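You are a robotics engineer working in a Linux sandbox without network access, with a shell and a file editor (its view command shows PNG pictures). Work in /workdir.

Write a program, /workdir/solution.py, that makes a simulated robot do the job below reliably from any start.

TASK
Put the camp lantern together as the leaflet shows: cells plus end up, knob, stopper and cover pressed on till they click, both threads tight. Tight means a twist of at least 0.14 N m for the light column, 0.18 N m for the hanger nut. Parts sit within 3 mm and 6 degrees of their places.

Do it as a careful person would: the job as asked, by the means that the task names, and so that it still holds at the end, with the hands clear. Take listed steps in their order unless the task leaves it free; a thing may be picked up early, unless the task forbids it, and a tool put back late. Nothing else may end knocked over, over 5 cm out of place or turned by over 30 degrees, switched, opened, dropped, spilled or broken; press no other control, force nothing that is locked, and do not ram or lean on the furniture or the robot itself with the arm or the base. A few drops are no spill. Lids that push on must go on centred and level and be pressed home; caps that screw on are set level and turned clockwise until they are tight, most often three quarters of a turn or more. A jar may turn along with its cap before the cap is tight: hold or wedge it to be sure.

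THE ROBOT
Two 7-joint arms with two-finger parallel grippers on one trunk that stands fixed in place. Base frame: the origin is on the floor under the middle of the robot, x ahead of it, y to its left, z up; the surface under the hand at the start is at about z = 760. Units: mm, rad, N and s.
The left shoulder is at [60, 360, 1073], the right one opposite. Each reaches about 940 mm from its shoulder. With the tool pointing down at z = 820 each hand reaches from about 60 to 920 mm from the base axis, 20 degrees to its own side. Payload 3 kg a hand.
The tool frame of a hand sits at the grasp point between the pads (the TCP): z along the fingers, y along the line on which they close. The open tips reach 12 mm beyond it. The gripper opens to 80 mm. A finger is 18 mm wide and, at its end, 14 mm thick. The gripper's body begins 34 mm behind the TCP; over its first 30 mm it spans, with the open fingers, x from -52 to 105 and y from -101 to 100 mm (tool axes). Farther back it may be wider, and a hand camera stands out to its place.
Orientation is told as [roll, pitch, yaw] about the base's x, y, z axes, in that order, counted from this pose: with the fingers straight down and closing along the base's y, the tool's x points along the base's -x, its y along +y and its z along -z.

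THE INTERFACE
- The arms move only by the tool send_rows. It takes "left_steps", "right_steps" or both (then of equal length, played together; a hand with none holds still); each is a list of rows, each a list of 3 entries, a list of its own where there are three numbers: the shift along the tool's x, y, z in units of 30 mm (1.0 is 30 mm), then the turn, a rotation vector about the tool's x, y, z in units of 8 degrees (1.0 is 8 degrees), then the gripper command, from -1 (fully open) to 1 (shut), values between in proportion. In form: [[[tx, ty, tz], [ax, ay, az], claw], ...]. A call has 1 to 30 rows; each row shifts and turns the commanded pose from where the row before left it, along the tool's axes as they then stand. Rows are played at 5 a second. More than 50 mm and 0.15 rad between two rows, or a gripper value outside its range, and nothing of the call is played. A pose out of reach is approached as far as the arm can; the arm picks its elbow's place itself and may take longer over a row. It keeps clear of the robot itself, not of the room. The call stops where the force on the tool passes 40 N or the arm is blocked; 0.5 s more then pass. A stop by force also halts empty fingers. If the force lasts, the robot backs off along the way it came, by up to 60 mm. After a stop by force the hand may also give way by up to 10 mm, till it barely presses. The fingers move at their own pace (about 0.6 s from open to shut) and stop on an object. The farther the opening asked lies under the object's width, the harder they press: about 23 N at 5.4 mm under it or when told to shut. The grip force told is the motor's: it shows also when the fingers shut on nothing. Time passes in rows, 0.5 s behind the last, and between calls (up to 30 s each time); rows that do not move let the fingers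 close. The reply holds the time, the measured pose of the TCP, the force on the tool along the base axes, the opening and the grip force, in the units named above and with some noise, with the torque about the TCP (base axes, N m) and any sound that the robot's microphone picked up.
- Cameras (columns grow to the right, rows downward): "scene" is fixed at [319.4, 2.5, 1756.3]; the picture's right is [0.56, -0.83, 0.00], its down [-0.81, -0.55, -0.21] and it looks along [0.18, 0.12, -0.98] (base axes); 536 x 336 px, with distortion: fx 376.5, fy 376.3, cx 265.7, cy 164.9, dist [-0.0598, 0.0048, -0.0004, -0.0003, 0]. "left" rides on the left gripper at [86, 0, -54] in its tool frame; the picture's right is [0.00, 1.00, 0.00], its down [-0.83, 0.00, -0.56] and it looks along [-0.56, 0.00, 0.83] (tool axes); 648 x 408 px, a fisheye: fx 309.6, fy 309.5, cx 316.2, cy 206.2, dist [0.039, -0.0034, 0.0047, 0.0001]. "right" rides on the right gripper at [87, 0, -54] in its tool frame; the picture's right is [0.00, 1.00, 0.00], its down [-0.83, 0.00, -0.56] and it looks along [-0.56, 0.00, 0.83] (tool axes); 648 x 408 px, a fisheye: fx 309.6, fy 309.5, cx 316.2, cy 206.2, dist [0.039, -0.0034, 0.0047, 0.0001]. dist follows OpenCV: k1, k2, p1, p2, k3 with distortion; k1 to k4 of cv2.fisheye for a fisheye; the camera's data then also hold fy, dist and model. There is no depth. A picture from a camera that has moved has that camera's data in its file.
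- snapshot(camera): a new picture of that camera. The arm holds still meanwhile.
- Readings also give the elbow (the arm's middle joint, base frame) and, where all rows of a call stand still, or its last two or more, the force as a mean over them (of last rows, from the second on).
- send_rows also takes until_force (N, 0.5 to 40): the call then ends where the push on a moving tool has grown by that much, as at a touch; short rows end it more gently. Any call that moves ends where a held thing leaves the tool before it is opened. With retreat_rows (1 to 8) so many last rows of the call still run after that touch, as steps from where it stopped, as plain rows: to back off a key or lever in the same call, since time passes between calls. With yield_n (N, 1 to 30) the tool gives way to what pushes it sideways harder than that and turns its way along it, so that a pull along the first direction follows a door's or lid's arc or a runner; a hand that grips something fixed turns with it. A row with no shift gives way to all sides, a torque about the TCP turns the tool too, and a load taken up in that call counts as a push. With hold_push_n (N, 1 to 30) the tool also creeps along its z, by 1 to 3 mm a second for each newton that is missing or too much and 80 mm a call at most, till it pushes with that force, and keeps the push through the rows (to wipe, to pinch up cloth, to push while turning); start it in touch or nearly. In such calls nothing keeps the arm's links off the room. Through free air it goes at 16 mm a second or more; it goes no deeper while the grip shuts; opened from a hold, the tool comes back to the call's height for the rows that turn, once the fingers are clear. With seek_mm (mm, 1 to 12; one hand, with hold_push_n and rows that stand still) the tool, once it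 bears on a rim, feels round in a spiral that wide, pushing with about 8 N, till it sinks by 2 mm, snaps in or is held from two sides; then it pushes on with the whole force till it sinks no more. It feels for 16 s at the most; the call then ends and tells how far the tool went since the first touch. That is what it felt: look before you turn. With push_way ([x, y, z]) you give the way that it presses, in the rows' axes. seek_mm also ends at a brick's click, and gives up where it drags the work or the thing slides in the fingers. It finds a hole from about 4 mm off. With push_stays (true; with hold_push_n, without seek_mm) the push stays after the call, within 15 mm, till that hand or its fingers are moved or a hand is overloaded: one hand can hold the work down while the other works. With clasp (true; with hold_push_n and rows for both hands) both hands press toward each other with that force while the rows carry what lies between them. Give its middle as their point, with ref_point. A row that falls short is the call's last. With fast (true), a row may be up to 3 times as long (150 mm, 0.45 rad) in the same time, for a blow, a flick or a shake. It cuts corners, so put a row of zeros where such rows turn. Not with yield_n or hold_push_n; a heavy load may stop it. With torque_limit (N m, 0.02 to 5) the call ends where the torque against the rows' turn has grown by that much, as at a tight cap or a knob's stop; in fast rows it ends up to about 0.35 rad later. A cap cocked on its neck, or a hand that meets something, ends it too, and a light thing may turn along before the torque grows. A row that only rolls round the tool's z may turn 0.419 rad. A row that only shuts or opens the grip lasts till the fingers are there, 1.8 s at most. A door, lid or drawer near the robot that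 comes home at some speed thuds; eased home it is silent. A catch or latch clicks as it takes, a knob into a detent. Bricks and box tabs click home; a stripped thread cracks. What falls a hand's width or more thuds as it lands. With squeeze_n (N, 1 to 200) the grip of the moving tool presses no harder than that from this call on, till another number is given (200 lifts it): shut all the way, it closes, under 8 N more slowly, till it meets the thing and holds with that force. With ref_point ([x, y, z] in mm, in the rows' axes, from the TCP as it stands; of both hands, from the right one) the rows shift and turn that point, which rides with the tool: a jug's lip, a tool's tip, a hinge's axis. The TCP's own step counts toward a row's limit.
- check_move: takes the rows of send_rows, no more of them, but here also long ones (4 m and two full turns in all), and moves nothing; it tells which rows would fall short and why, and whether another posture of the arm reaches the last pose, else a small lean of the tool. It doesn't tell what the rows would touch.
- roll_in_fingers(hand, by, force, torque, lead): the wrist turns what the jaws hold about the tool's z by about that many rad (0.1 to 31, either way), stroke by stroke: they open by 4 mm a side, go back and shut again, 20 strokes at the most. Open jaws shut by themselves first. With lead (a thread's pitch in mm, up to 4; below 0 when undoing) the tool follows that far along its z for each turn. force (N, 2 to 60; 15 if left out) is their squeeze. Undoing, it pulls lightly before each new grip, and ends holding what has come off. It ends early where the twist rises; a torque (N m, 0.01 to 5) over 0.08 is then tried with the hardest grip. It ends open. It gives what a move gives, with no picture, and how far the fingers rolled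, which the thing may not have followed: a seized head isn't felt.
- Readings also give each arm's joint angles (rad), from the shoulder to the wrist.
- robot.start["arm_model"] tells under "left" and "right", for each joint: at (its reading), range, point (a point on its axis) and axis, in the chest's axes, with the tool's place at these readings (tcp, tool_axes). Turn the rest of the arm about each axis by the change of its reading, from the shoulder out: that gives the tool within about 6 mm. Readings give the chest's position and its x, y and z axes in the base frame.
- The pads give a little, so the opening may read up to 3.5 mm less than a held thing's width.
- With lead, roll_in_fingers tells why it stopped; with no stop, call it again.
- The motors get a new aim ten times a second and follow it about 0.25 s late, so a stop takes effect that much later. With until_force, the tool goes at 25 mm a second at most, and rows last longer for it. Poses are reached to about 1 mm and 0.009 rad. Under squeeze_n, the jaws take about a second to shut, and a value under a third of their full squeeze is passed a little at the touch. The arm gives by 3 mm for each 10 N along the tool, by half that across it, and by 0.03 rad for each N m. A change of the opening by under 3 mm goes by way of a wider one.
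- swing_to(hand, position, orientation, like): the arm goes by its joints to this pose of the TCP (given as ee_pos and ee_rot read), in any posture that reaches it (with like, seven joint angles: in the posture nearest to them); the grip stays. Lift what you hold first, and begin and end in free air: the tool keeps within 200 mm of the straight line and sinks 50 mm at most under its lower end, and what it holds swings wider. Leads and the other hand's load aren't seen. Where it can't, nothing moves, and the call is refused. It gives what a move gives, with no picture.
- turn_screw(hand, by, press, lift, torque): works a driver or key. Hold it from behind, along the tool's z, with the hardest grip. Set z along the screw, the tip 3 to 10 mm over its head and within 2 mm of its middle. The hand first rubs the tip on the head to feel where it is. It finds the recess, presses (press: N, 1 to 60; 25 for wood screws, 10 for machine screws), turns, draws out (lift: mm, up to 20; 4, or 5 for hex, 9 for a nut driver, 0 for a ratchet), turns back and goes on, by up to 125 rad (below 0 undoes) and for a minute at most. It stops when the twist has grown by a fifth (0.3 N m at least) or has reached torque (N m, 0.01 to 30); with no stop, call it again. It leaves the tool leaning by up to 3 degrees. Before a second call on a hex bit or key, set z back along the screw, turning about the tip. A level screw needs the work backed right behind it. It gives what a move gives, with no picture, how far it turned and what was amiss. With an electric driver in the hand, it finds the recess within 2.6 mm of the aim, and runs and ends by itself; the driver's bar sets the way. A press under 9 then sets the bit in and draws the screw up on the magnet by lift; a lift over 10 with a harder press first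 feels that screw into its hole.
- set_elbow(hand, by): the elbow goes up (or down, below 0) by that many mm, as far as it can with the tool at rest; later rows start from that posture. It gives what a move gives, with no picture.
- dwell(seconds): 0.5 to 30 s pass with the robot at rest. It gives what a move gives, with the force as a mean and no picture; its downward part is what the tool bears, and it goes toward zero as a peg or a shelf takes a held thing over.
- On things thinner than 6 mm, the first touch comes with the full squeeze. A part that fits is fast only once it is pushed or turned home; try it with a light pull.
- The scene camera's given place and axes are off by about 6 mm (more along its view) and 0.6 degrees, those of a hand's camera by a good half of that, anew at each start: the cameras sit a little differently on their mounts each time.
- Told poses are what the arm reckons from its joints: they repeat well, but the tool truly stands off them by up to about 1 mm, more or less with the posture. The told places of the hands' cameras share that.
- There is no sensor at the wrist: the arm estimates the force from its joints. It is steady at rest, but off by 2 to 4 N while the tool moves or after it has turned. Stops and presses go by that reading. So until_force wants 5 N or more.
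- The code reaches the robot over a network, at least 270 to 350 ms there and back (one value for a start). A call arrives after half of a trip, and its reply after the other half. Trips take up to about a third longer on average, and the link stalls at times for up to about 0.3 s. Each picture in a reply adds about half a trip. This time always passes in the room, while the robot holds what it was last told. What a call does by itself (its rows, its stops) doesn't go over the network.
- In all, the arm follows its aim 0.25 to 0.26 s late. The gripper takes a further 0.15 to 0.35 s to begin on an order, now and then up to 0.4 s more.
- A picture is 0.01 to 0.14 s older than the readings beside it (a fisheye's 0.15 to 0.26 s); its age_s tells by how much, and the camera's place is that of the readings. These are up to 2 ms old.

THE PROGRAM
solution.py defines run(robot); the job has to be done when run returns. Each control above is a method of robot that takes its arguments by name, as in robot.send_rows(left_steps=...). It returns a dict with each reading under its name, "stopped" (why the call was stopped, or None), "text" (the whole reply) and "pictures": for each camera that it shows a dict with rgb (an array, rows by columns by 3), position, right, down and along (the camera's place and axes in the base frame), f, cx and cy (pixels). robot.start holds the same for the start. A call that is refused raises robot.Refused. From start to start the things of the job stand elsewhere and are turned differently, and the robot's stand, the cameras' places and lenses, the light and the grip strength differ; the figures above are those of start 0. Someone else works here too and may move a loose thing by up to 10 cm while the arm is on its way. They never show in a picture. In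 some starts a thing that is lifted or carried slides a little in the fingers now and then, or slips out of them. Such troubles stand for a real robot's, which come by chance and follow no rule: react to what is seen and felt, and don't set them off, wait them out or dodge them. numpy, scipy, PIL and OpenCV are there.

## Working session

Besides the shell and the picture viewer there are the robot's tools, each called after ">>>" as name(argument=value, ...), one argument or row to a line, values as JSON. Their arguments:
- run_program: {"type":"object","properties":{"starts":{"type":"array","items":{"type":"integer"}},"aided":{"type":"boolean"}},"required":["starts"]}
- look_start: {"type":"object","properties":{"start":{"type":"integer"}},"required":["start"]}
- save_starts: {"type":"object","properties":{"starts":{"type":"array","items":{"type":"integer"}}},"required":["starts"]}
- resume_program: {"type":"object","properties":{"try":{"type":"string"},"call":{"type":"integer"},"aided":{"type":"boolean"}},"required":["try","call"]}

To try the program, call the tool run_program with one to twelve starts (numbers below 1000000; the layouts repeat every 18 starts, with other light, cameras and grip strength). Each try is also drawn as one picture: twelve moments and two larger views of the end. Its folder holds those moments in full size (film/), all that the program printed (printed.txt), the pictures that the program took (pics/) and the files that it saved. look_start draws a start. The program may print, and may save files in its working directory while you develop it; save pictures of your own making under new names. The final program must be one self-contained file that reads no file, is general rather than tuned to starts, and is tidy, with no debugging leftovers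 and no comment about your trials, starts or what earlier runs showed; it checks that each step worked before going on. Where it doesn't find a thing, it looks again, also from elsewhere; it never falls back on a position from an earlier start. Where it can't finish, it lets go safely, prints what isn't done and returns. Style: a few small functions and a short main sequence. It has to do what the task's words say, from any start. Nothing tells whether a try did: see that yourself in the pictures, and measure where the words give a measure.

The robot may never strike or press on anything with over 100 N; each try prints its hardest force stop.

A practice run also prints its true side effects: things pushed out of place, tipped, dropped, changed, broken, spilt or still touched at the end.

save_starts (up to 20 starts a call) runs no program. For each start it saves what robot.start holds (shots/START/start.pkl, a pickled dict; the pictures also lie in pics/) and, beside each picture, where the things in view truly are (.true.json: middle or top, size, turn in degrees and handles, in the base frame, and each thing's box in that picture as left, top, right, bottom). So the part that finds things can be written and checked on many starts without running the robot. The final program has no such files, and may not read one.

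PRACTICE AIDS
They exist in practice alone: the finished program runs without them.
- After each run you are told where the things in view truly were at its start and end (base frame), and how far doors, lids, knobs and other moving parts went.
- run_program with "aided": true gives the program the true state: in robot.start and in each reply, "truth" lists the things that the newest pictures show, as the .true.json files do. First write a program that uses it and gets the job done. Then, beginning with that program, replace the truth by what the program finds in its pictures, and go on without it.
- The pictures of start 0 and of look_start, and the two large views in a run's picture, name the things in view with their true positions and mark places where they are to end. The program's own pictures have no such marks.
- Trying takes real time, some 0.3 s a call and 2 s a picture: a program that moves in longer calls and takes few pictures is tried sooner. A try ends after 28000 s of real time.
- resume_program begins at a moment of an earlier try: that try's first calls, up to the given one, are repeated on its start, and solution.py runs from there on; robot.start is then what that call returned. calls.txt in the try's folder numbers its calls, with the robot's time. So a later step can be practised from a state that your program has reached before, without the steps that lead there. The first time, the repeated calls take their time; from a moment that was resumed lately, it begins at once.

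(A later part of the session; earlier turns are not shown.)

```bash
cd /workdir && for s in 1 17; do echo "#### $s"; grep -n "step 7 column" -A32 runs/030_start$s/printed.txt | head -50; done; head -50 runs/030_start13/calls.txt
```

```text
#### 1
120:[219 412s] === step 7 column: column [404.8 118.5 760.2] y3.0 l0.0 left tilt 0 -> [678.1  51.7 861. ] y-32.7 l0.4 cost 0.1 (0s)
121-[223 420s]   measure column [405.9 118.1 760.2] y3.0 l0.5 moved [ 1.1 -0.4 -0.  -0.3 -0.4  0. ] ev 0.27 | err [ 0.6 -0.6 -0.1] yaw 42.0 tilt 0
122-[226 427s]   feel 9 free short [-0.6 -0.4 -0.5] F [-0.6 -1.4  0.8]
123-[230 434s]   hold column tip moved [-0.8 -0.4 -0.4] turn [-0.3 -0.8  0. ] sup 0.75 146 w 18.9 | err [ 0.  -0.3  0.8] yaw 7.0 tilt 0
124-[230 434s]   track [677.6  51.7 767.4] y116.8 l0.0 moved [ 0.7  0.   0.7 -0.2 -0.3 -0.5] sup 0.76 640 | err [-0.1 -0.1  1.4] yaw 117.0 tilt 0
125-[232 437s]   feel 9 free short [-1.1  0.7  0.1] F [-0.7 -0.3 -0.3]
126-[233 437s]   hold column tip moved [0.1 0.  0. ] turn [-0.  -0.1  0. ] sup 0.79 145 w 18.9 | err [ 0.3 -0.5  1. ] yaw 6.0 tilt 1
127-[233 437s]   track [677.6  51.7 767.3] y116.8 l0.0 moved [-0.  -0.1 -0.1 -0.  -0.  -0. ] sup 0.74 1272 | err [-0.1 -0.1  1.3] yaw 117.0 tilt 0
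128-[237 442s]   lined [-0.4 -0.   8.7]
129-[238 443s]   feel 5 free short [ 0.2 -0.6  1. ] F [-0.5  1.  -1.2]
130-[266 514s]    HEARD pop
131-[284 540s]   twist 0.388
132-[297 555s]   click False push 8.4
133-[302 561s]   track [673.3  54.  770.2] y62.5 l0.9 moved [  4.    2.8   3.    0.6  -0.7 -54.2] sup 0.61 721 | err [ 6.7 -3.6  4. ] yaw 62.0 tilt 0
134-[302 561s]   fitted column rel [ 0.  -1.1  0.7] ev 0.11 sup 0.41 | err [-2.3 -0.1  0.9] yaw -49.0 tilt 5
135-[302 561s] === step 8 globe: globe [603.5 208.5 766.2] y0.1 l0.0 left tilt 0 -> [674.3  53.  858.2] y-87.5 l0.9 cost 1.0 (0s)
136-[306 570s]   measure globe [603.8 208.3 766.2] y0.1 l0.2 moved [ 0.3 -0.2  0.  -0.1 -0.2  0. ] ev 0.28 | err [ 0.7 -0.6  0.2] yaw -120.0 tilt 0
137-[309 575s]   feel 9 free short [-0.2  0.2 -0.5] F [-0.7 -0.5 -1. ]
138-[313 582s]   hold globe tip moved [-0.9  0.1  0.4] turn [ 0.   0.2 -0. ] sup 0.69 241 w 54.6 | err [-0.1 -0.6  0. ] yaw 153.0 tilt 1
139-[313 582s]   track [671.8  55.  770.1] y62.1 l2.1 moved [ 0.2  1.8 -0.2  1.2 -0.1 -0.5] sup 0.65 839 | err [ 5.5 -3.   3.5] yaw 62.0 tilt 0
140-[315 589s]   feel 9 free short [ 0.5  0.  -2.4] F [ 0.6 -0.9 -0.4]
141-[316 589s]   hold globe tip moved [0.1 0.1 0.2] turn [-0.   0.2 -0. ] sup 0.75 241 w 54.6 | err [ 0.4 -0.5 -0.6] yaw 152.0 tilt 2
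142-[316 589s]   track [669.9  56.1 771.1] y61.9 l3.5 moved [ 0.1  2.2  0.9  1.4  0.2 -0.2] sup 0.68 1491 | err [ 4.  -2.   4.1] yaw 62.0 tilt 0
143-[319 593s]   lined [ 0.1  0.2 15.9]
144-[320 594s]   feel 5 free short [-0.3  0.2  0.6] F [ 1.2 -0.8  2.8]
145-[325 600s]   track [668.5  56.5 770.8] y61.9 l4.3 moved [-0.4  1.5 -0.3  0.8  0.2 -0.1] sup 0.66 656 | err [ 2.8 -1.8  3.6] yaw 62.0 tilt 0
146-[325 600s]   fitted globe rel [ 0.4 -0.1 -0.6] ev 0.32 sup 0.96 | err [ 0.2 -0.9 -0.2] yaw 152.0 tilt 5
147-[325 600s] === step 9 rod: rod [692.  -33.7 765.8] y0.0 l0.0 left tilt 0 -> [660.   98.3 849.2] y61.9 l4.3 cost 4.9 (0s)
148-[329 608s]   measure rod [692.3 -33.3 766. ] y0.0 l0.0 moved [ 0.2  0.4  0.2 -0.   0.   0. ] ev 0.23 | err [ 0.3 -0.3  0.5] yaw -90.0 tilt 0
149-[332 614s]   feel 9 free short [-0.1  0.3 -0.6] F [-0.3 -0.2  0.8]
150-[336 622s]   hold rod tip moved [-1.1 -0.4 -0.1] turn [ 0.1 -0.7  0. ] sup 0.91 72 w 9.1 | err [ 0.2 -0.5  0.1] yaw -29.0 tilt 5
151-[336 622s]   track [667.8  57.  770.9] y61.8 l4.9 moved [ 0.1  0.8 -0.   0.6  0.2 -0.1] sup 0.81 816 | err [ 2.3 -1.3  3.4] yaw 62.0 tilt 0
152-[338 629s]   feel 9 free short [ 0.5  0.1 -0.8] F [-1.4 -0.7 -0.3]
#### 17
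146:[283 504s] === step 7 column: column [514.4  43.2 766.4] y3.0 l0.0 left tilt 0 -> [680.   67.7 859.6] y-142.4 l0.4 cost 0.1 (0s)
147-[287 512s]   measure column [514.7  43.2 765.9] y3.0 l0.4 moved [ 0.3 -0.  -0.5 -0.1 -0.4  0. ] ev 0.28 | err [ 0.4  0.3 -0.3] yaw -33.0 tilt 0
148-[290 519s]   feel 9 free short [-0.1 -0.8 -0.2] F [-2.3  0.3  1.5]
149-[294 528s]   hold column tip moved [ 0.3 -0.9  0.3] turn [ 0.2 -0.7 -0. ] sup 0.82 148 w 18.8 | err [ 0.6  0.5 -0.3] yaw -179.0 tilt 0
150-[294 528s]   track [680.4  67.  766.2] y-67.9 l0.2 moved [ 0.3  0.4  0.9  0.3  0.1 -0.5] sup 0.82 570 | err [0.5 0.  0.2] yaw -68.0 tilt 0
151-[296 531s]   feel 9 free short [-0.2  0.1  0.3] F [ 0.3  0.1 -1.7]
152-[297 531s]   hold column tip moved [-0.1  0.6 -0.1] turn [-0.1 -0.1  0. ] sup 0.81 148 w 18.8 | err [0.2 0.3 0.2] yaw -179.0 tilt 1
153-[297 531s]   track [680.3  67.2 766.1] y-67.9 l0.2 moved [-0.3  0.  -0.1 -0.   0.  -0. ] sup 0.81 1137 | err [0.4 0.3 0.1] yaw -68.0 tilt 0
154-[301 536s]   lined [-0.3 -0.8  8.6]
155-[302 537s]   feel 5 free short [-0.  -0.6  0.8] F [0.1 0.7 0.3]
156-[329 605s]    STOPPED stopped in row 1 (left hand): the held thing left the tool; the commanded pose is now the measured one
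157-[335 620s]    HEARD pop
158-[348 634s]   twist 0.118
159-[361 650s]   click False push 5.1
160-[366 657s]   track [680.5  66.9 766.1] y-71.2 l0.2 moved [ 0.4  0.1  0.   0.1  0.1 -3.3] sup 0.74 756 | err [0.3 0.8 0.1] yaw -71.0 tilt 0
161-[366 657s]   fitted column rel [-0.1  0.  -0.1] ev 0.26 sup 0.82 | err [0.2 0.3 0.1] yaw 178.0 tilt 0
162-[366 657s] === step 8 globe: globe [587.3 255.8 764.5] y0.3 l0.2 left tilt 0 -> [680.3  67.  854.1] y-11.2 l0.2 cost 0.8 (0s)
163-[370 666s]   measure globe [586.8 256.  765.5] y0.3 l0.1 moved [-0.5  0.2  0.9  0.3 -0.2 -0. ] ev 0.27 | err [ 0.7 -0.  -0.5] yaw 117.0 tilt 0
164-[373 671s]   feel 9 free short [-0.3  0.3  0.5] F [ 0.6  0.9 -0.2]
165-[377 678s]   hold globe tip moved [-1.6  0.2 -0.1] turn [-0.1 -0.5 -0. ] sup 0.65 253 w 56.2 | err [-0.3 -0.   0.2] yaw 105.0 tilt 0
166-[377 678s]   track [679.7  66.3 764.7] y-71.2 l0.2 moved [ 0.3 -1.  -1.4 -0.4  0.1 -0. ] sup 0.79 885 | err [-0.4  0.2 -1.2] yaw -71.0 tilt 0
167-[379 684s]   feel 9 free short [-0.1 -0.5 -0.9] F [-1.3 -0.2 -0.2]
168-[380 684s]   hold globe tip moved [ 0.7 -0.1 -0.3] turn [-0.   0.2  0. ] sup 0.70 253 w 56.2 | err [-0.1 -0.4  0.1] yaw 105.0 tilt 1
169-[380 684s]   track [680.3  66.6 765.6] y-71.1 l0.1 moved [-0.1  0.7  0.9  0.3 -0.1  0.1] sup 0.73 1499 | err [ 0.1  0.4 -0.5] yaw -71.0 tilt 0
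170-[384 690s]   lined [ 0.5  0.  15. ]
171-[385 691s]    HEARD snap
172-[385 691s]   feel 5 free short [ 0.1 -0.2  1.6] F [-1.1  0.6  0.3]
173-[390 697s]   track [680.2  66.6 765.4] y-71.2 l0.1 moved [-0.1 -0.1 -0.2 -0.2  0.1 -0.1] sup 0.70 657 | err [ 0.   0.5 -0.6] yaw -71.0 tilt 0
174-[390 697s]   fitted globe rel [-0.2 -0.  -0.4] ev 0.31 sup 0.94 | err [ 0.3 -0.1 -1.1] yaw 106.0 tilt 0
175-[390 697s] === step 9 rod: rod [692.4 -83.3 767.7] y0.0 l0.0 left tilt 10 -> [722.2  46.1 841.3] y3.8 l0.1 cost 3.4 (0s)
176-[394 704s]   measure rod [692.4 -82.8 764.7] y0.0 l0.2 moved [ 0.   0.5 -3.   0.2 -0.1  0. ] ev 0.26 | err [ 0.4  0.1 -0.8] yaw -90.0 tilt 0
177-[397 710s]   feel 9 free short [ 0.8  0.6 -0.4] F [ 0.3 -1.5  1.2]
178-[401 716s]   hold rod tip moved [-1.6 -0.1 -0. ] turn [ 0.2 -0.9 -0. ] sup 0.92 78 w 9.0 | err [ 1.6 -0.3 -1.1] yaw -86.0 tilt 1
1 3.9 s send_rows
2 6.5 s send_rows
3 6.8 s snapshot
4 10.0 s send_rows
5 10.3 s snapshot
6 13.5 s send_rows
7 13.8 s snapshot
8 17.0 s send_rows
9 17.3 s snapshot
10 20.6 s send_rows
11 24.7 s send_rows
12 25.0 s snapshot
13 28.1 s send_rows
14 28.4 s snapshot
15 31.6 s send_rows
16 31.9 s snapshot
17 35.1 s send_rows
18 35.4 s snapshot
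19 54.3 s send_rows
20 54.6 s snapshot
21 58.5 s send_rows
22 58.8 s snapshot
23 63.0 s send_rows
24 63.2 s snapshot
25 67.2 s send_rows
26 67.6 s snapshot
27 74.5 s send_rows
28 78.1 s send_rows
29 78.4 s snapshot
30 82.3 s send_rows
31 82.6 s snapshot
32 86.8 s send_rows
33 87.2 s snapshot
34 91.1 s send_rows
35 91.4 s snapshot
36 125.7 s send_rows
37 126.0 s snapshot
38 129.4 s send_rows
39 129.7 s snapshot
40 131.4 s send_rows
41 132.3 s send_rows
42 134.1 s send_rows
43 135.9 s send_rows
44 137.5 s send_rows
45 140.3 s send_rows
46 140.6 s snapshot
47 141.8 s send_rows
48 143.4 s send_rows
49 143.7 s snapshot
50 145.0 s send_rows
```

```bash
cd /workdir && ls runs/030_start13 | head -80 | tr '\n' ' '; cat solution.py; sed -n 95,112p runs/030_start13/printed.txt; sed -n 1,200p exp.py | head -80
```

```text
calls.txt d0035_plan.pkl d0035_stock.pkl d0039_measure_knob.pkl d0046_hold_knob.pkl d0046_track.pkl d0049_hold_knob.pkl d0049_track.pkl d0063_letgo_knob.pkl d0063_plan.pkl d0063_track.pkl d0067_measure_stopper.pkl d0074_hold_stopper.pkl d0074_track.pkl d0077_hold_stopper.pkl d0077_track.pkl d0088_letgo_stopper.pkl d0088_plan.pkl d0088_track.pkl d0092_measure_cell.pkl d0099_hold_cell.pkl d0099_track.pkl d0102_hold_cell.pkl d0102_track.pkl d0112_letgo_cell.pkl d0112_plan.pkl d0112_track.pkl d0116_measure_cell.pkl d0123_hold_cell.pkl d0123_track.pkl d0126_hold_cell.pkl d0126_track.pkl d0133_letgo_cell.pkl d0133_plan.pkl d0133_track.pkl d0137_measure_cell.pkl d0144_hold_cell.pkl d0144_track.pkl d0147_hold_cell.pkl d0147_track.pkl d0157_letgo_cell.pkl d0157_plan.pkl d0157_track.pkl d0161_measure_cell.pkl d0168_hold_cell.pkl d0168_track.pkl d0171_hold_cell.pkl d0171_track.pkl d0180_letgo_cell.pkl d0180_plan.pkl d0180_track.pkl d0184_measure_cover.pkl d0191_hold_cover.pkl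 d0191_track.pkl d0194_hold_cover.pkl d0194_track.pkl d0207_letgo_cover.pkl d0207_plan.pkl d0207_track.pkl d0211_measure_column.pkl d0218_hold_column.pkl d0218_track.pkl d0221_hold_column.pkl d0221_track.pkl d0345_letgo_column.pkl d0345_plan.pkl d0345_track.pkl d0349_measure_globe.pkl d0356_hold_globe.pkl d0356_track.pkl d0359_hold_globe.pkl d0359_track.pkl d0369_letgo_globe.pkl d0369_plan.pkl d0369_track.pkl d0374_measure_rod.pkl d0381_hold_rod.pkl d0381_track.pkl d0384_hold_rod.pkl d0384_track.pkl import sys; sys.path.insert(0,'/workdir')
from wrap import run
[175 337s]   feel 5 free short [0.6 0.5 1.6] F [-2.2 -0.3  2. ]
[180 342s]   track [655.9  29.5 766. ] y-99.3 l0.1 moved [ 0.2 -0.1 -0.1  0.   0.  -0. ] sup 0.90 790 | err [-0.9 -0.9  0. ] yaw -99.0 tilt 0
[180 342s]   fitted cell rel [-0.2  0.1 -0.4] ev 0.21 sup 0.86 | err [-0.9 -0.5 -0.9] yaw 99.0 tilt 0
[180 342s] === step 6 cover: cover [418.6 305.7 767. ] y36.9 l0.0 left tilt 0 -> [655.9  29.6 796. ] y-9.3 l0.1 cost 0.0 (0s)
[184 351s]   measure cover [418.5 305.6 766.6] y36.8 l0.1 moved [-0.1  0.  -0.4  0.1  0.1 -0.2] ev 0.39 | err [-0.5 -0.4  0.5] yaw 37.0 tilt 0
[187 356s]   feel 9 free short [-0.1  0.4  0.2] F [ 1.7 -1.  -0.8]
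[191 363s]   hold cover tip moved [-0.7 -0.2  0.1] turn [-0.  -0.2 -0.4] sup 0.79 411 w 47.8 | err [-1.  -0.8  0.4] yaw -8.0 tilt 0
[191 363s]   track [655.7  29.6 766.2] y-99.3 l0.2 moved [-0.  -0.2  0.2  0.1  0.2  0. ] sup 0.85 527 | err [-1.1 -0.9  0.1] yaw -99.0 tilt 0
[193 368s]   feel 9 free short [-0.3 -0.2  0.2] F [ 1.9  0.1 -3.3]
[194 368s]   hold cover tip moved [ 0.5  0.4 -0.3] turn [-0.1 -0.   0.1] sup 0.75 411 w 47.8 | err [-0.2 -0.   0.6] yaw -9.0 tilt 0
[194 368s]   track [655.6  29.6 766.3] y-99.3 l0.2 moved [-0.  -0.1  0.1 -0.1  0.   0. ] sup 0.83 651 | err [-1.2 -0.9  0.3] yaw -99.0 tilt 0
[198 373s]   lined [-0.3 -0.1  9.9]
[199 374s]   feel 5 TOUCH short [ 0.1 -0.2  1.2] F [1.  0.6 0.8]
[201 376s]    HEARD snap
[202 377s]   click True push 4.4
[207 383s]   track [655.8  29.8 769.4] y-100.3 l0.2 moved [-0.2  0.1  3.1  0.  -0.  -1. ] sup 0.90 58 | err [-1.  -0.4  3.4] yaw -99.0 tilt 0
[207 383s]   fitted cover rel [ 0.3 -0.1 -2.9] ev 0.40 sup 0.91 | err [-1.3 -0.6  0.4] yaw -9.0 tilt 0
[207 383s] === step 7 column: column [486.9 207.8 766.9] y3.0 l0.0 left tilt 0 -> [655.7  29.5 863.7] y-100.3 l0.2 cost 0.0 (0s)
import sys,pickle; sys.path.insert(0,'/workdir')
from lantern import *
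np.set_printoptions(suppress=True,precision=2,linewidth=200)
NAMES={'lantern base':'base','purple cell':'cell','frosted globe':'globe','guard rod':'rod','lantern roof':'roof','dimmer knob':'knob','port stopper':'stopper','battery cover':'cover','light column':'column','hanger nut':'nut'}
def pp(T): return f'{np.round(T[:3,3],1)} yaw {bearing(T[:2,0]):.1f} lean {lean_of(T):.1f}'
def truth(robot,cam='scene'):
    out={}
    for t in robot.snapshot(camera=cam)['truth']:
        if t['name'] not in NAMES: continue
        T=shift(*t['centre'][:2],t['foot_top_z'][0])@turn(z=t['yaw'])
        if t['name']=='lantern base': T=T@shift(y=16)
        out.setdefault(NAMES[t['name']],[]).append(T)
    return out
def show(a,tag):
    ex=[l for l in a.text.split('\n') if not l.startswith(('left_','right_','chest','time','left joints','right joints'))]
    ex=[l for l in ex if not l.startswith('stops so far')];print('  ',tag,[l for l in a.text.split('\n') if l.startswith('time')][0],pp(a.pose@FINGERS_DOWN),'F',a.force,'w',a.width,ex)
GRIP={'knob':(14,20),'stopper':(21,20),'cell':(58,18),'cover':(72,49),'column':(63,20),'globe':(72,57),'rod':(79,10),'roof':(26.5,33),'nut':(14,28)}
N=[0]
def look(a,tag):
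    v=a.look();N[0]+=1
    pickle.dump((v.rgb.astype(np.uint8),v.told,v.focal,v.centre,v.lens,a.mount.copy(),a.pose,a.width),open(f'v{N[0]:03d}_{tag}.pkl','wb'));return v
def travel(a,goal,z=960):
    up=lambda p: shift(z=max(0,z-p[2,3]))@p
    a.move(up(a.pose),up(goal),goal)
def calibrate(a,name,T):
    c=apply(T,[0,0,SHAPES[name].solids[0].z1]);e=a.easy_heading(c);vs=[]
    for h,p in ((100,0),(35,25),(-30,-5),(-100,15)):
        while a.strain(sight(c,e+h*a.sign,p,190))>.9: p-=5
        a.move(sight(c,e+h*a.sign,p,190));vs.append(look(a,'cal'));show(a,'cal')
    for v in vs[:1]: T=search(SHAPES[name],T,vs,T,grid(4,4,3,0,0,2))
    f=fit_mount(SHAPES[name],T,vs);print('mount',a.side,step_of(a.mount),pp(f.pose),f.support)
def pick(a,name,T,heading,z=960):
    S=SHAPES[name];h,w=GRIP[name];top=max(s.z1 for s in S.solids)+(19 if name=='nut' else 0)
    G=lambda T: shift(*apply(T,[0,0,h]))@turn(z=heading(T))@FINGERS_DOWN
    a.claw=-1
    travel(a,shift(z=110)@G(T),z);v1=look(a,name+'1')
    T=search(S,T,[v1],T,grid(4,4,0,0,0,0 if name not in('cover','roof','stopper') else 3))
    T=refine(S,T,[v1],T,[5,5,1,1,1,5]).pose
    a.claw=1-min(w+14,80)/40
    a.move(shift(z=max(top-h,0)+24)@G(T));v2=look(a,name+'2')
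    f=refine(S,T,[v1,v2],T,[5,5,1,1,1,5]);T=f.pose;print(name,'at',pp(T),f.support)
    a.move(G(T),stride=10,until_force=15);show(a,'at grip')
    a.claw=1;a.stand();show(a,'shut');held=inv(a.pose)@T
    held[1,3]=0
    a.move(shift(z=30)@a.pose,stride=15)
    return held
def hover(a,name,held,L,lantern,target,z=960,off=0):
    """target(L): pose of the part just above its rim"""
    goal=lambda: target(L)@inv(held)
    travel(a,shift(z=15)@goal()@shift(x=-off),z);v=look(a,name+'H');show(a,'hover')
    S=SHAPES[name];P=a.pose@held
    f=refine(S,P,[v],a.pose,[1,.3,.7,.3,2,.3]);print('held',step_of(inv(a.pose)@f.pose@inv(held)),f.support,f.count);held=inv(a.pose)@f.pose
    g=refine(lantern,L,[v],L,[3,3,.3,.1,.1,3],[(S.solids,f.pose)]);print('lantern',pp(g.pose),step_of(inv(L)@g.pose),g.support,g.count);L=g.pose
    a.move(shift(z=3)@goal(),stride=10);show(a,'near')
    for k in range(3):
        e=step_of(inv(target(L))@a.pose@held);print('     off',e)
        if norm(e[:2])<.3 or k==2: break
        a.move(shift(z=2-k)@goal())
    return held,L
def rel(a,held,L): return step_of(inv(L)@a.pose@held)
_note=Arm.note
def note(self,reply):
    _note(self,reply)
    for l in reply['text'].split('\n'):
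        if l.startswith('heard'): print('      ***',reply['time'],l,[k for k in reply if not k.startswith(('left','right','chest'))] if not hasattr(Arm,'said') else '');Arm.said=1
Arm.note=note
def tr(robot,cam,names):
    print('      ',[(t['name'],t['centre'],t['yaw'],t['tilt'],t['foot_top_z']) for t in robot.snapshot(camera=cam)['truth'] if any(n in t['name'] for n in names)])
def dz(a,d,n=1,**k):
    r=a.play([[[0,0,d/30/n],[0,0,0],a.claw]]*n,**k);print('     dz',d,a.pose[:3,3],a.force,a.stopped or '');return r
def joined(*placed):
    S,Rm=[],[]
    for name,(x,y,z) in placed:
        mv=lambda s:s._replace(x=s.x+x,y=s.y+y,z0=s.z0+z,z1=s.z1+z)
        S+=map(mv,SHAPES[name].solids);Rm+=map(mv,SHAPES[name].rims)
    return Shape(tuple(S),tuple(Rm))
def spin_for(held,L,want,period=None):
    s=wrap(want-bearing((inv(held)@FINGERS_DOWN)[:2,0])-bearing(L[:2,0]))
    return s if period is None else round(s/period)*period
def sink(a,held,L,depth,F=8,stride=5):
```

```bash
cd /workdir && for r in 014 015 016 017 018 019 020 021 022 023 024 025; do ls -d runs/${r}_* ; done; for r in 019 020 021 022 023 024; do echo "#### $r"; cut -c1-220 runs/${r}_*/printed.txt | head -40; done
```

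```text
runs/014_start1
runs/015_start1
runs/016_start1
runs/017_start1
runs/018_start1
runs/019_start1
runs/020_start1
runs/021_start1
runs/022_start1
runs/023_start1
runs/024_start1
runs/025_start1
#### 019
   start time: 231.8 [677.5  49.9 931.8] yaw 50.2 lean 0.6 F [ 0.2  1.4 -1.7] w 18.9 []
    time: 233.1 [677.5  49.8 930.5] yaw 50.2 lean 0.6 F [-0.1  0.9 -1.8] w 18.9 []
     dz 0.5 [677.8  50.3 928.4] [ 0.   2.6 -3.3] 
     dz 0.5 [677.1  50.3 928.6] [ 0.7  4.  -5.1] 
     dz 0.5 [677.6  49.9 928.6] [ 0.1  5.  -2.4] 
     dz 0.5 [677.5  49.8 928.6] [-0.1  5.1 -2.7] 
     dz 0.5 [677.4  50.1 928.5] [-0.9  4.6 -1.2] 
     dz 0.5 [677.4  50.  928.5] [-1.   4.5 -1.1] 
     dz 0.5 [677.3  50.2 928.4] [-1.3  5.1  1. ] 
     dz 0.5 [677.3  50.2 928.4] [-1.2  5.   1.1] 
     dz 0.5 [677.2  50.2 928.3] [-2.1  5.2  3.2] 
     dz 0.5 [677.2  50.2 928.3] [-1.8  5.1  2.8] 
     dz 0.5 [677.2  50.2 928.3] [-1.8  5.1  2.8] 
      *** 245.1 heard: pop ['stopped', 'text', 'time', 'heard', 'truth', 'pictures']
     dz 0.5 [677.5  50.1 928.1] [-1.7  4.3  4.7] 
       [('lantern base', [691.0, 58.0, 785.0], 118.0, 0, [766.0, 804.0]), ('battery cover', [677.0, 50.0, 832.0], 28.0, 0, [796.0, 868.0]), ('light column', [677.0, 50.0, 912.0], 153.0, 0, [865.0, 959.0]), ('pry bar cove
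   roll time: 248.8 [677.5  49.9 927.8] yaw -69.7 lean 0.5 F [1.7 0.1 3.8] w 18.9 []
       [('lantern base', [691.0, 58.0, 785.0], 118.0, 0, [766.0, 804.0]), ('battery cover', [677.0, 50.0, 832.0], 28.0, 0, [796.0, 868.0]), ('light column', [677.0, 50.0, 911.0], 33.0, 0, [864.0, 958.0])]
     dz -2.5 [676.9  49.1 929. ] [ 0.7 -0.7  0.9] 
     dz -2.5 [676.9  49.1 929.7] [ 0.8 -0.4 -2.3] 
     dz -2.5 [677.4  49.5 932.1] [ 0.2 -0.1 -2.7] 
     dz -2.5 [677.3  49.5 935.7] [ 0.8  0.6 -2.6] 
     dz -2.5 [677.1  49.6 937.9] [ 0.9 -0.2 -2.7] 
     dz -2.5 [677.1  49.8 940.3] [ 0.1 -0.6 -3.2] 
     dz -2.5 [677.3  49.7 942.8] [ 0.  -1.3 -2.7] 
       [('lantern base', [691.0, 58.0, 785.0], 118.0, 0, [766.0, 804.0]), ('battery cover', [677.0, 51.0, 847.0], 28.0, 1, [810.0, 884.0]), ('light column', [677.0, 50.0, 927.0], 33.0, 1, [879.0, 974.0]), ('pry bar cover
#### 020
   start time: 212.7 [677.7  50.8 943. ] yaw -62.1 lean 1.0 F [ 0.9 -0.8 -0.1] w 59.8 []
   at time: 214.5 [677.3  49.7 869.2] yaw -62.1 lean 0.3 F [ 0.5  1.1 -0.8] w 59.8 []
   shut time: 216.8 [678.1  49.7 869.4] yaw -62.1 lean 0.2 F [ 0.4  0.3 -0.4] w 47.9 []
     dz -2 [678.1  49.8 869.4] [ 1.4 -0.5 -5.2] 
     dz -2 [678.   50.1 870.3] [-0.3  0.3 -6.4] 
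     dz -2 [677.7  50.1 873.2] [-0.8  0.6 -5.6] 
     dz -2 [678.1  50.  878. ] [-0.6  0.4 -6.5] 
     dz -2 [678.2  50.2 879. ] [ 0.5  0.9 -6. ] 
     dz -2 [678.1  50.3 881.4] [ 1.   0.2 -6.8] 
     dz -2 [678.2  50.2 883.2] [ 1.4 -0.2 -5.8] 
     dz -2 [678.   50.2 885. ] [ 1.2 -0.5 -5.8] 
     dz -2 [678.   50.4 886.9] [ 1.1  0.1 -6.1] 
       [('lantern base', [691.0, 58.0, 802.0], 118.0, 0, [783.0, 821.0]), ('battery cover', [677.0, 51.0, 850.0], 27.0, 0, [813.0, 886.0])]
     dz 2 [678.2  50.5 885.2] [ 1.5 -0.1 -6.1] 
     dz 2 [678.1  50.3 883.2] [ 1.7  0.3 -5.9] 
     dz 2 [677.3  49.9 881.3] [ 1.3  0.9 -4.7] 
     dz 2 [677.4  50.  878.9] [ 1.4  0.2 -5. ] 
     dz 2 [677.3  50.  877. ] [ 1.4 -0.1 -4.8] 
     dz 2 [677.4  50.1 874.8] [ 1.  -0.3 -5.5] 
     dz 2 [677.6  50.2 872.2] [ 1.4  0.5 -5.6] 
     dz 2 [677.6  50.3 871.2] [ 0.8  1.2 -5.8] 
     dz 2 [677.5  50.1 869.7] [ 0.5  0.5 -5. ] 
     dz 2 [677.5  50.1 869.7] [ 0.1  1.1 -1.4] 
       [('lantern base', [691.0, 58.0, 785.0], 118.0, 0, [766.0, 804.0]), ('battery cover', [676.0, 50.0, 832.0], 27.0, 0, [796.0, 868.0])]
   push time: 238.9 [677.5  50.1 869.6] yaw -62.1 lean 0.2 F [0.6 0.8 2.1] w 47.9 []
         ['left_ft_torque: [-0.23, 0.21, -0.07]']
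   tilt time: 240.4 [677.6  50.1 869.6] yaw -62.1 lean 0.2 F [0.3 1.2 2.3] w 47.9 []
         ['left_ft_torque: [-0.05, -0.03, -0.03]']
   tilt time: 241.8 [677.8  50.1 869.8] yaw -62.1 lean 0.3 F [-0.4  0.9  3.2] w 47.9 []
         ['left_ft_torque: [0.13, -0.26, -0.01]']
   tilt time: 243.2 [677.8  50.1 869.8] yaw -62.1 lean 0.3 F [-0.3  1.   2.9] w 47.9 []
         ['left_ft_torque: [0.12, -0.27, 0.0]']
   tilt time: 244.6 [678.4  50.1 869.9] yaw -62.0 lean 0.5 F [-0.3  1.6  3.9] w 47.9 []
         ['left_ft_torque: [0.19, -0.32, 0.0]']
   tilt time: 246.0 [679.4  49.9 870.5] yaw -61.9 lean 1.0 F [2.1 2.1 3.9] w 47.9 []
         ['left_ft_torque: [0.24, -0.57, -0.14]']
   tilt time: 247.4 [679.1  50.4 870.8] yaw -62.0 lean 1.0 F [2.9 1.8 4. ] w 47.9 []
         ['left_ft_torque: [0.49, -0.68, -0.27]']
   tilt time: 248.8 [679.5  50.1 871. ] yaw -62.0 lean 1.2 F [2.5 2.2 5.6] w 47.9 []
         ['left_ft_torque: [0.57, -0.88, 0.02]']
#### 021
   start time: 231.8 [677.5  49.9 931.8] yaw 50.2 lean 0.6 F [ 0.2  1.4 -1.7] w 18.9 []
    time: 233.1 [677.5  49.8 930.5] yaw 50.2 lean 0.6 F [-0.1  0.9 -1.8] w 18.9 []
     dz 0.5 [677.8  50.3 928.4] [ 0.   2.6 -3.3] 
     dz 0.5 [677.1  50.3 928.6] [ 0.7  4.  -5.1] 
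     dz 0.5 [677.6  49.9 928.6] [ 0.1  5.  -2.4] 
     dz 0.5 [677.5  49.8 928.6] [-0.1  5.1 -2.7] 
       [('lantern base', [691.0, 58.0, 785.0], 118.0, 0, [766.0, 805.0]), ('battery cover', [677.0, 50.0, 832.0], 28.0, 0, [796.0, 869.0]), ('light column', [677.0, 50.0, 912.0], 153.0, 0, [865.0, 959.0])]
   open time: 238.9 [677.5  49.7 928.4] yaw 50.3 lean 0.4 F [-0.4  1.4 -2.7] w 29.7 []
   open time: 240.4 [677.5  49.8 928.4] yaw 50.3 lean 0.4 F [ 0.   1.8 -2.5] w 29.7 []
       [('lantern base', [690.0, 58.0, 785.0], 118.0, 0, [766.0, 804.0]), ('battery cover', [676.0, 50.0, 832.0], 28.0, 0, [796.0, 868.0]), ('light column', [676.0, 50.0, 912.0], 153.0, 0, [865.0, 959.0])]
   shut time: 244.8 [677.2  50.1 928.3] yaw 50.3 lean 0.4 F [-1.6  3.2 -2.4] w 19.6 []
   roll time: 246.2 [677.3  50.  928.2] yaw 20.3 lean 0.5 F [-0.4  1.6 -2.2] w 19.6 []
   roll time: 247.7 [677.3  50.1 928.1] yaw -10.1 lean 0.6 F [-0.2  3.  -2.2] w 19.6 []
   roll time: 249.1 [677.1  50.4 928. ] yaw -39.9 lean 0.5 F [-0.6  1.9 -0.6] w 19.6 []
   roll time: 250.5 [677.6  50.2 927.9] yaw -69.8 lean 0.4 F [ 1.7  0.4 -0.8] w 19.6 []
   roll time: 251.9 [677.5  50.3 927.8] yaw -99.8 lean 0.5 F [ 1.5 -1.  -0.5] w 19.6 []
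   roll time: 254.0 [677.5  50.3 927.7] yaw -129.8 lean 0.5 F [ 1.2 -0.6 -0.8] w 19.6 []
   roll time: 255.4 [677.7  49.3 927.8] yaw -159.7 lean 0.6 F [ 0.8 -1.2 -0.5] w 19.6 []
   roll time: 256.8 [677.6  49.1 927.8] yaw 170.3 lean 0.6 F [ 0.7 -1.8 -0.1] w 19.6 []
       [('lantern base', [692.0, 56.0, 785.0], 116.0, 0, [766.0, 804.0]), ('battery cover', [677.0, 49.0, 832.0], 26.0, 0, [796.0, 869.0]), ('light column', [677.0, 49.0, 911.0], -87.0, 0, [864.0, 958.0])]
   shut time: 259.1 [677.5  49.3 927.9] yaw 170.3 lean 0.5 F [ 0.9 -1.4 -0.6] w 18.9 []
     dz -2.5 [677.3  50.1 928.6] [ 1.3  0.  -4.1] 
     dz -2.5 [677.4  50.1 932.1] [ 1.5 -0.7 -6.8] 
     dz -2.5 [677.5  50.3 936.4] [ 1.5 -0.5 -7.3] 
     dz -2.5 [677.4  50.3 938.4] [ 1.4 -1.2 -7.3] 
     dz -2.5 [676.8  50.  940.2] [ 1.6 -1.9 -7.1] 
       [('lantern base', [691.0, 56.0, 797.0], 116.0, 0, [778.0, 816.0]), ('battery cover', [676.0, 49.0, 844.0], 25.0, 0, [808.0, 880.0]), ('light column', [676.0, 49.0, 923.0], -87.0, 0, [876.0, 970.0])]
#### 022
     dz 0.5 [677.8  50.3 928.4] [ 0.   2.6 -3.3] 
     dz 0.5 [677.1  50.3 928.6] [ 0.7  4.  -5.1] 
     dz 0.5 [677.6  49.9 928.6] [ 0.1  5.  -2.4] 
     dz 0.5 [677.5  49.8 928.6] [-0.1  5.1 -2.7] 
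   open time: 238.5 [677.4  49.6 928.5] yaw 50.3 lean 0.4 F [-0.1  1.9 -2.7] w 29.7 []
   above time: 242.4 [677.9  49.3 972.8] yaw 50.3 lean 0.4 F [ 0.6  2.1 -3.3] w 0.0 []
     dz 1.5 [677.8  49.1 972.3] [-0.4  2.3 -0.1] 
     dz 1.5 [677.8  49.  972.3] [-1.4  2.6  2. ] 
     dz 1.5 [677.9  49.  972.3] [-2.2  3.2  3.6] 
      *** 246.4 heard: pop ['stopped', 'text', 'time', 'heard', 'truth', 'pictures']
     dz 1.5 [677.9  49.  972. ] [-0.5  1.9  7.2] 
     dz 1.5 [677.9  49.  972. ] [-1.1  2.3  9.1] 
     dz 1.5 [678.   48.9 972. ] [-2.2  2.8 12.6] 
     dz 1.5 [678.   48.9 972. ] [-2.6  3.  14.3] 
       [('lantern base', [691.0, 58.0, 785.0], 118.0, 0, [766.0, 804.0]), ('battery cover', [677.0, 50.0, 832.0], 28.0, 0, [796.0, 868.0]), ('light column', [677.0, 50.0, 912.0], 153.0, 0, [865.0, 959.0])]
   shut time: 256.0 [676.   50.3 925.7] yaw 50.3 lean 0.5 F [-0.3  0.2  0.8] w 18.9 []
         ['left_ft_torque: [-0.22, -0.08, 0.01]']
   side time: 257.4 [675.9  50.5 925.7] yaw 50.3 lean 0.5 F [ 0.9 -1.6  0.9] w 18.9 []
         ['left_ft_torque: [-0.15, -0.13, 0.11]']
   side time: 258.8 [675.8  50.6 925.7] yaw 50.2 lean 0.5 F [ 1.1 -1.5  0.5] w 18.9 []
         ['left_ft_torque: [-0.2, -0.13, 0.11]']
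   side time: 260.2 [675.5  51.3 925.7] yaw 50.2 lean 0.5 F [ 2.2 -2.3  0.4] w 18.9 []
         ['left_ft_torque: [-0.3, -0.02, 0.09]']
   side time: 261.6 [674.8  51.7 926.1] yaw 50.2 lean 0.7 F [ 3.5 -1.9 -1. ] w 18.9 []
         ['left_ft_torque: [-0.3, -0.06, 0.07]']
   side time: 263.0 [674.7  51.7 926.1] yaw 50.2 lean 0.7 F [ 3.5 -1.9 -1.1] w 18.9 []
         ['left_ft_torque: [-0.26, -0.01, 0.05]']
   side time: 264.4 [674.1  51.9 926.1] yaw 50.2 lean 0.7 F [ 4.3 -1.6 -1.3] w 18.9 []
         ['left_ft_torque: [-0.4, -0.02, 0.0]']
   side time: 265.8 [673.9  52.3 926.3] yaw 50.2 lean 0.7 F [ 4.4 -1.8 -1.7] w 18.9 []
         ['left_ft_torque: [-0.36, -0.13, -0.07]']
   side time: 267.2 [673.8  54.2 926.4] yaw 50.4 lean 0.7 F [ 5.1 -0.8 -0.6] w 18.9 []
         ['left_ft_torque: [-0.37, -0.28, 0.08]']
       [('lantern base', [690.0, 61.0, 785.0], 120.0, 0, [766.0, 805.0]), ('battery cover', [675.0, 54.0, 833.0], 30.0, 1, [796.0, 869.0]), ('light column', [674.0, 55.0, 912.0], 153.0, 1, [865.0, 960.0])]
     dz 1.5 [675.7  51.9 925.6] [-1.3  2.8  3.6] 
         ['left_ft_torque: [-0.3, 0.18, 0.12]']
     dz 1.5 [675.7  51.9 925.5] [-2.5  3.7  6.9] 
         ['left_ft_torque: [-0.25, 0.25, 0.18]']
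     dz 1.5 [675.8  51.9 925.5] [-3.2  3.9  8.7] 
         ['left_ft_torque: [-0.25, 0.21, 0.14]']
#### 023
   weak time: 233.1 [677.5  49.9 931.7] yaw 50.2 lean 0.6 F [ 0.   1.  -1.7] w 19.6 []
   in time: 235.2 [677.2  50.4 928.5] yaw 50.2 lean 0.7 F [ 0.7  4.5 -2.5] w 19.6 []
   in time: 236.4 [677.1  50.3 928.5] yaw 50.2 lean 0.8 F [ 1.   4.9 -2.5] w 19.6 []
       [('lantern base', [691.0, 57.0, 785.0], 118.0, 0, [766.0, 804.0]), ('light column', [677.0, 50.0, 912.0], 153.0, 0, [865.0, 959.0])]
   rolled time: 243.3 [677.9  50.1 927.5] yaw 160.2 lean 0.5 F [ 1.6  0.2 -0.4] w 19.2 []
['left_ft_torque: [0.38, -0.17, -0.05]']
       [('lantern base', [691.0, 57.0, 785.0], 117.0, 0, [766.0, 804.0]), ('light column', [677.0, 50.0, 911.0], -97.0, 0, [864.0, 958.0])]
   rolled time: 254.0 [676.5  49.8 927.6] yaw 160.3 lean 0.6 F [ 2.1 -0.9 -1.7] w 19.2 []
['left_ft_torque: [0.31, -0.24, -0.08]']
       [('lantern base', [691.0, 57.0, 785.0], 118.0, 0, [766.0, 804.0]), ('light column', [676.0, 50.0, 910.0], 13.0, 0, [863.0, 957.0])]
   rolled time: 265.7 [677.2  49.8 927.2] yaw 160.4 lean 0.7 F [ 2.  -0.7 -1.9] w 19.2 []
['left_ft_torque: [0.42, -0.15, -0.07]']
       [('lantern base', [692.0, 57.0, 785.0], 116.0, 0, [766.0, 804.0]), ('light column', [677.0, 50.0, 909.0], 124.0, 0, [862.0, 956.0])]
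   rolled time: 276.7 [677.4  49.5 927.4] yaw 160.1 lean 0.5 F [-0.2 -3.   0.4] w 19.2 []
['left_ft_torque: [0.5, -0.27, 0.18]']
       [('lantern base', [691.0, 55.0, 785.0], 114.0, 0, [766.0, 804.0]), ('light column', [676.0, 49.0, 908.0], -126.0, 0, [861.0, 955.0])]
      *** 287.3 heard: pop ['stopped', 'text', 'time', 'heard', 'truth', 'pictures']
   rolled time: 287.3 [677.5  50.3 929. ] yaw 160.3 lean 0.7 F [2.6 0.5 1.9] w 19.2 ['heard: pop']
['left_ft_torque: [0.47, -0.02, 0.0]']
       [('lantern base', [694.0, 44.0, 785.0], 62.0, 0, [766.0, 804.0]), ('light column', [679.0, 51.0, 908.0], 97.0, 0, [861.0, 955.0])]
   rolled time: 298.2 [677.2  50.1 928.8] yaw 160.3 lean 0.6 F [ 1.4 -0.4  1. ] w 19.2 []
['left_ft_torque: [0.56, -0.42, 0.22]']
       [('lantern base', [694.0, 44.0, 785.0], 62.0, 0, [766.0, 804.0]), ('light column', [680.0, 51.0, 908.0], 97.0, 0, [861.0, 955.0])]
globe at [603.6 208.  765.4] yaw 0.0 lean 0.1 0.7920343220395302
   at grip time: 314.8 [603.3 208.5 836.7] yaw -60.0 lean 0.2 F [-0.6  0.2 -0.4] w 71.0 []
   shut time: 316.7 [603.3 208.6 836.9] yaw -60.0 lean 0.1 F [ 0.   0.1 -0.1] w 56.3 []
   hover time: 320.7 [ 678.2   51.5 1044. ] yaw -60.0 lean 0.3 F [ 0.5  0.5 -0.2] w 56.3 []
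held [-0.   -0.22 -0.37 -0.2   0.35  0.  ] 0.7818740512598161 258
lantern [677.8  50.2 766.5] yaw 117.8 lean 0.0 [ 0.4  -0.67  0.03 -0.03 -0.01 -0.18] 0.27732753505318913 818
   near time: 322.5 [ 676.9   50.4 1031.4] yaw -60.0 lean 0.3 F [-0.4 -0.1 -0.3] w 56.3 []
     off [-0.29 -0.13  3.75  0.08 -0.21  0.19]
     off [ 0.71  0.47  0.95  0.08 -0.21  0.19]
     off [-0.69 -0.32  1.15 -0.15  0.19 -0.33]
   above time: 328.6 [677.9  50.  946. ] yaw -60.1 lean 0.1 F [-0.5 -0.1 -0.6] w 56.3 []
      rel [  -0.68   -0.12  108.35    0.05   -0.09 -117.89]
      *** 331.8 heard: snap 
   sink time: 331.8 [678.9  50.8 925.4] yaw -60.1 lean 0.3 F [2.9 1.  0.7] w 56.3 ['heard: snap', "stopped in row 9 (left hand): the force on the tool changed by as much as was asked; the commanded pose now lies on the r
      rel [  -0.44   -1.65   87.75   -0.08   -0.33 -117.89]
   open time: 333.7 [677.9  50.  925.4] yaw -60.1 lean 0.3 F [ 0.5 -0.3 -0.3] w 70.3 []
       [('lantern base', [693.0, 44.0, 785.0], 62.0, 0, [766.0, 804.0]), ('frosted globe', [679.0, 51.0, 891.0], -120.0, 0, [854.0, 928.0])]
#### 024
shut [678.1  49.7 869.4] yaw -62.1 lean 0.2 [ 0.2  0.3 -0.4]  [-0.3, 0.19, -0.05]
press [678.2  49.6 869.4] yaw -62.1 lean 0.3 [-9.3  5.5 25.2]  [-0.15, 0.49, -0.03]
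tilt [678.4  49.5 869.4] yaw -62.0 lean 0.2 [-10.5   5.7  25. ]  [0.04, 0.24, -0.07]
tilt [678.6  49.5 869.4] yaw -62.0 lean 0.2 [-6.7  4.2 24. ]  [0.17, 0.01, 0.01]
tilt [678.8  49.4 869.6] yaw -61.9 lean 0.2 [-7.1  3.7 24. ]  [0.41, -0.23, 0.0]
tilt [679.   49.3 869.6] yaw -61.9 lean 0.0 [-7.8  3.6 24. ]  [0.46, -0.52, 0.11]
tilt [679.2  49.2 869.6] yaw -61.8 lean 0.0 [-7.3  3.4 23.8]  [0.49, -0.59, 0.08]
tilt [679.5  49.2 869. ] yaw -61.9 lean 1.1 [-7.6  5.1 24.3]  [0.2, -0.34, -0.08]
tilt [679.6  49.2 868.9] yaw -61.9 lean 1.4 [-5.2  3.8 23.4]  [0.13, -0.59, 0.01]
tilt [679.8  49.1 868.7] yaw -61.9 lean 1.8 [-2.7  3.1 22.8]  [0.32, -0.6, 0.02]
tilt [679.9  49.  868.7] yaw -61.9 lean 1.9 [-3.1  2.9 23.2]  [0.57, -0.75, 0.04]
       [('lantern base', [693.0, 57.0, 785.0], 118.0, 0, [766.0, 804.0]), ('battery cover', [678.0, 49.0, 832.0], 28.0, 0, [796.0, 868.0])]
lifted 869.9 [10.1 -4.4  9.7]
reseat [676.8  49.8 869.6] yaw -61.7 lean 0.8 [ 8.2 -5.3 17.9]  [-0.64, 0.97, 0.24]
relax [676.4  50.2 869.6] yaw -61.7 lean 0.8 [ 5.2 -4.8 12.6]  [-0.64, 0.79, 0.28]
press [677.7  50.9 868.8] yaw -61.8 lean 1.5 [ 4.3  0.5 33.9]  [-0.7, 1.37, 0.15]
twist [677.6  50.9 868.8] yaw -61.9 lean 1.5 [ 3.   1.  35.3]  [-0.71, 1.33, 0.37]
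twist [677.5  50.9 868.8] yaw -62.2 lean 1.5 [ 2.9  0.3 35.3]  [-0.48, 1.42, 0.6]
twist [677.4  50.7 868.8] yaw -62.6 lean 1.3 [ 2.7  0.6 35.1]  [-0.7, 1.33, 0.76]
twist [677.4  50.7 868.8] yaw -63.0 lean 1.3 [ 0.6  0.1 35.7]  [-0.52, 1.42, 0.78]
twist [677.4  50.5 868.9] yaw -63.8 lean 1.1 [ 0.7 -0.1 36.1]  [-0.58, 1.41, 0.84]
twist [677.4  50.4 868.9] yaw -64.5 lean 1.1 [-0.1  0.2 35.8]  [-0.44, 1.17, 0.94]
twist [677.2  50.6 868.3] yaw -66.1 lean 0.4 [-2.3  0.8 35.5]  [-0.39, 0.35, 0.62]
       [('lantern base', [690.0, 58.0, 785.0], 117.0, 0, [766.0, 804.0]), ('battery cover', [676.0, 51.0, 832.0], 27.0, 0, [796.0, 868.0])]
lifted 867.7 [ 1.4  0.2 21. ]
reseat [677.2  50.5 867.7] yaw -61.6 lean 0.1 [-0.1  0.1 24.5]  [-0.3, 0.08, -1.15]
relax [677.2  50.4 867.7] yaw -61.4 lean 0.1 [ 1.7 -1.6 19.2]  [-0.24, -0.03, -1.11]
press [677.5  50.8 867.7] yaw -61.5 lean 0.0 [-2.4  1.   3.7]  [-0.09, -0.03, -0.02]
side [677.5  50.6 867.7] yaw -61.4 lean 0.0 [-2.9  1.2  3.3]  [-0.06, 0.09, 0.03]
side [677.5  50.7 867.7] yaw -61.4 lean 0.1 [ 1.5 -3.2  2. ]  [-0.05, 0.26, -0.01]
side [677.   51.3 867.9] yaw -61.4 lean 0.4 [ 3.5 -4.   1.2]  [-0.11, 0.17, 0.01]
side [676.9  51.5 867.9] yaw -61.4 lean 0.4 [ 2.2 -5.   1. ]  [-0.1, 0.19, 0.03]
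side [676.1  53.  868. ] yaw -61.3 lean 0.4 [ 3.7 -3.7  0.6]  [-0.32, 0.21, -0.07]
side [675.6  53.7 868.1] yaw -61.4 lean 0.7 [ 3.2 -5.9  0.4]  [-0.33, 0.11, -0.15]
side [674.9  55.5 867.8] yaw -61.4 lean 0.3 [ 2.3 -4.2  1. ]  [-0.35, 0.26, -0.09]
side [674.4  56.3 868. ] yaw -61.3 lean 0.6 [ 4.7 -4.   0.8]  [-0.5, 0.13, 0.06]
       [('lantern base', [688.0, 64.0, 785.0], 118.0, 1, [766.0, 805.0]), ('battery cover', [674.0, 56.0, 833.0], 28.0, 1, [796.0, 869.0])]
lifted 871.7 [ 0.5 -0.1 -6.8]
reseat [677.9  50.3 867.8] yaw -62.1 lean 0.4 [ 2.6 -1.3 -1.6]  [-0.12, 0.14, -0.05]
relax [678.1  50.6 869.4] yaw -62.1 lean 0.3 [ 0.9  0.4 -6.3]  [-0.11, 0.07, 0.04]
```

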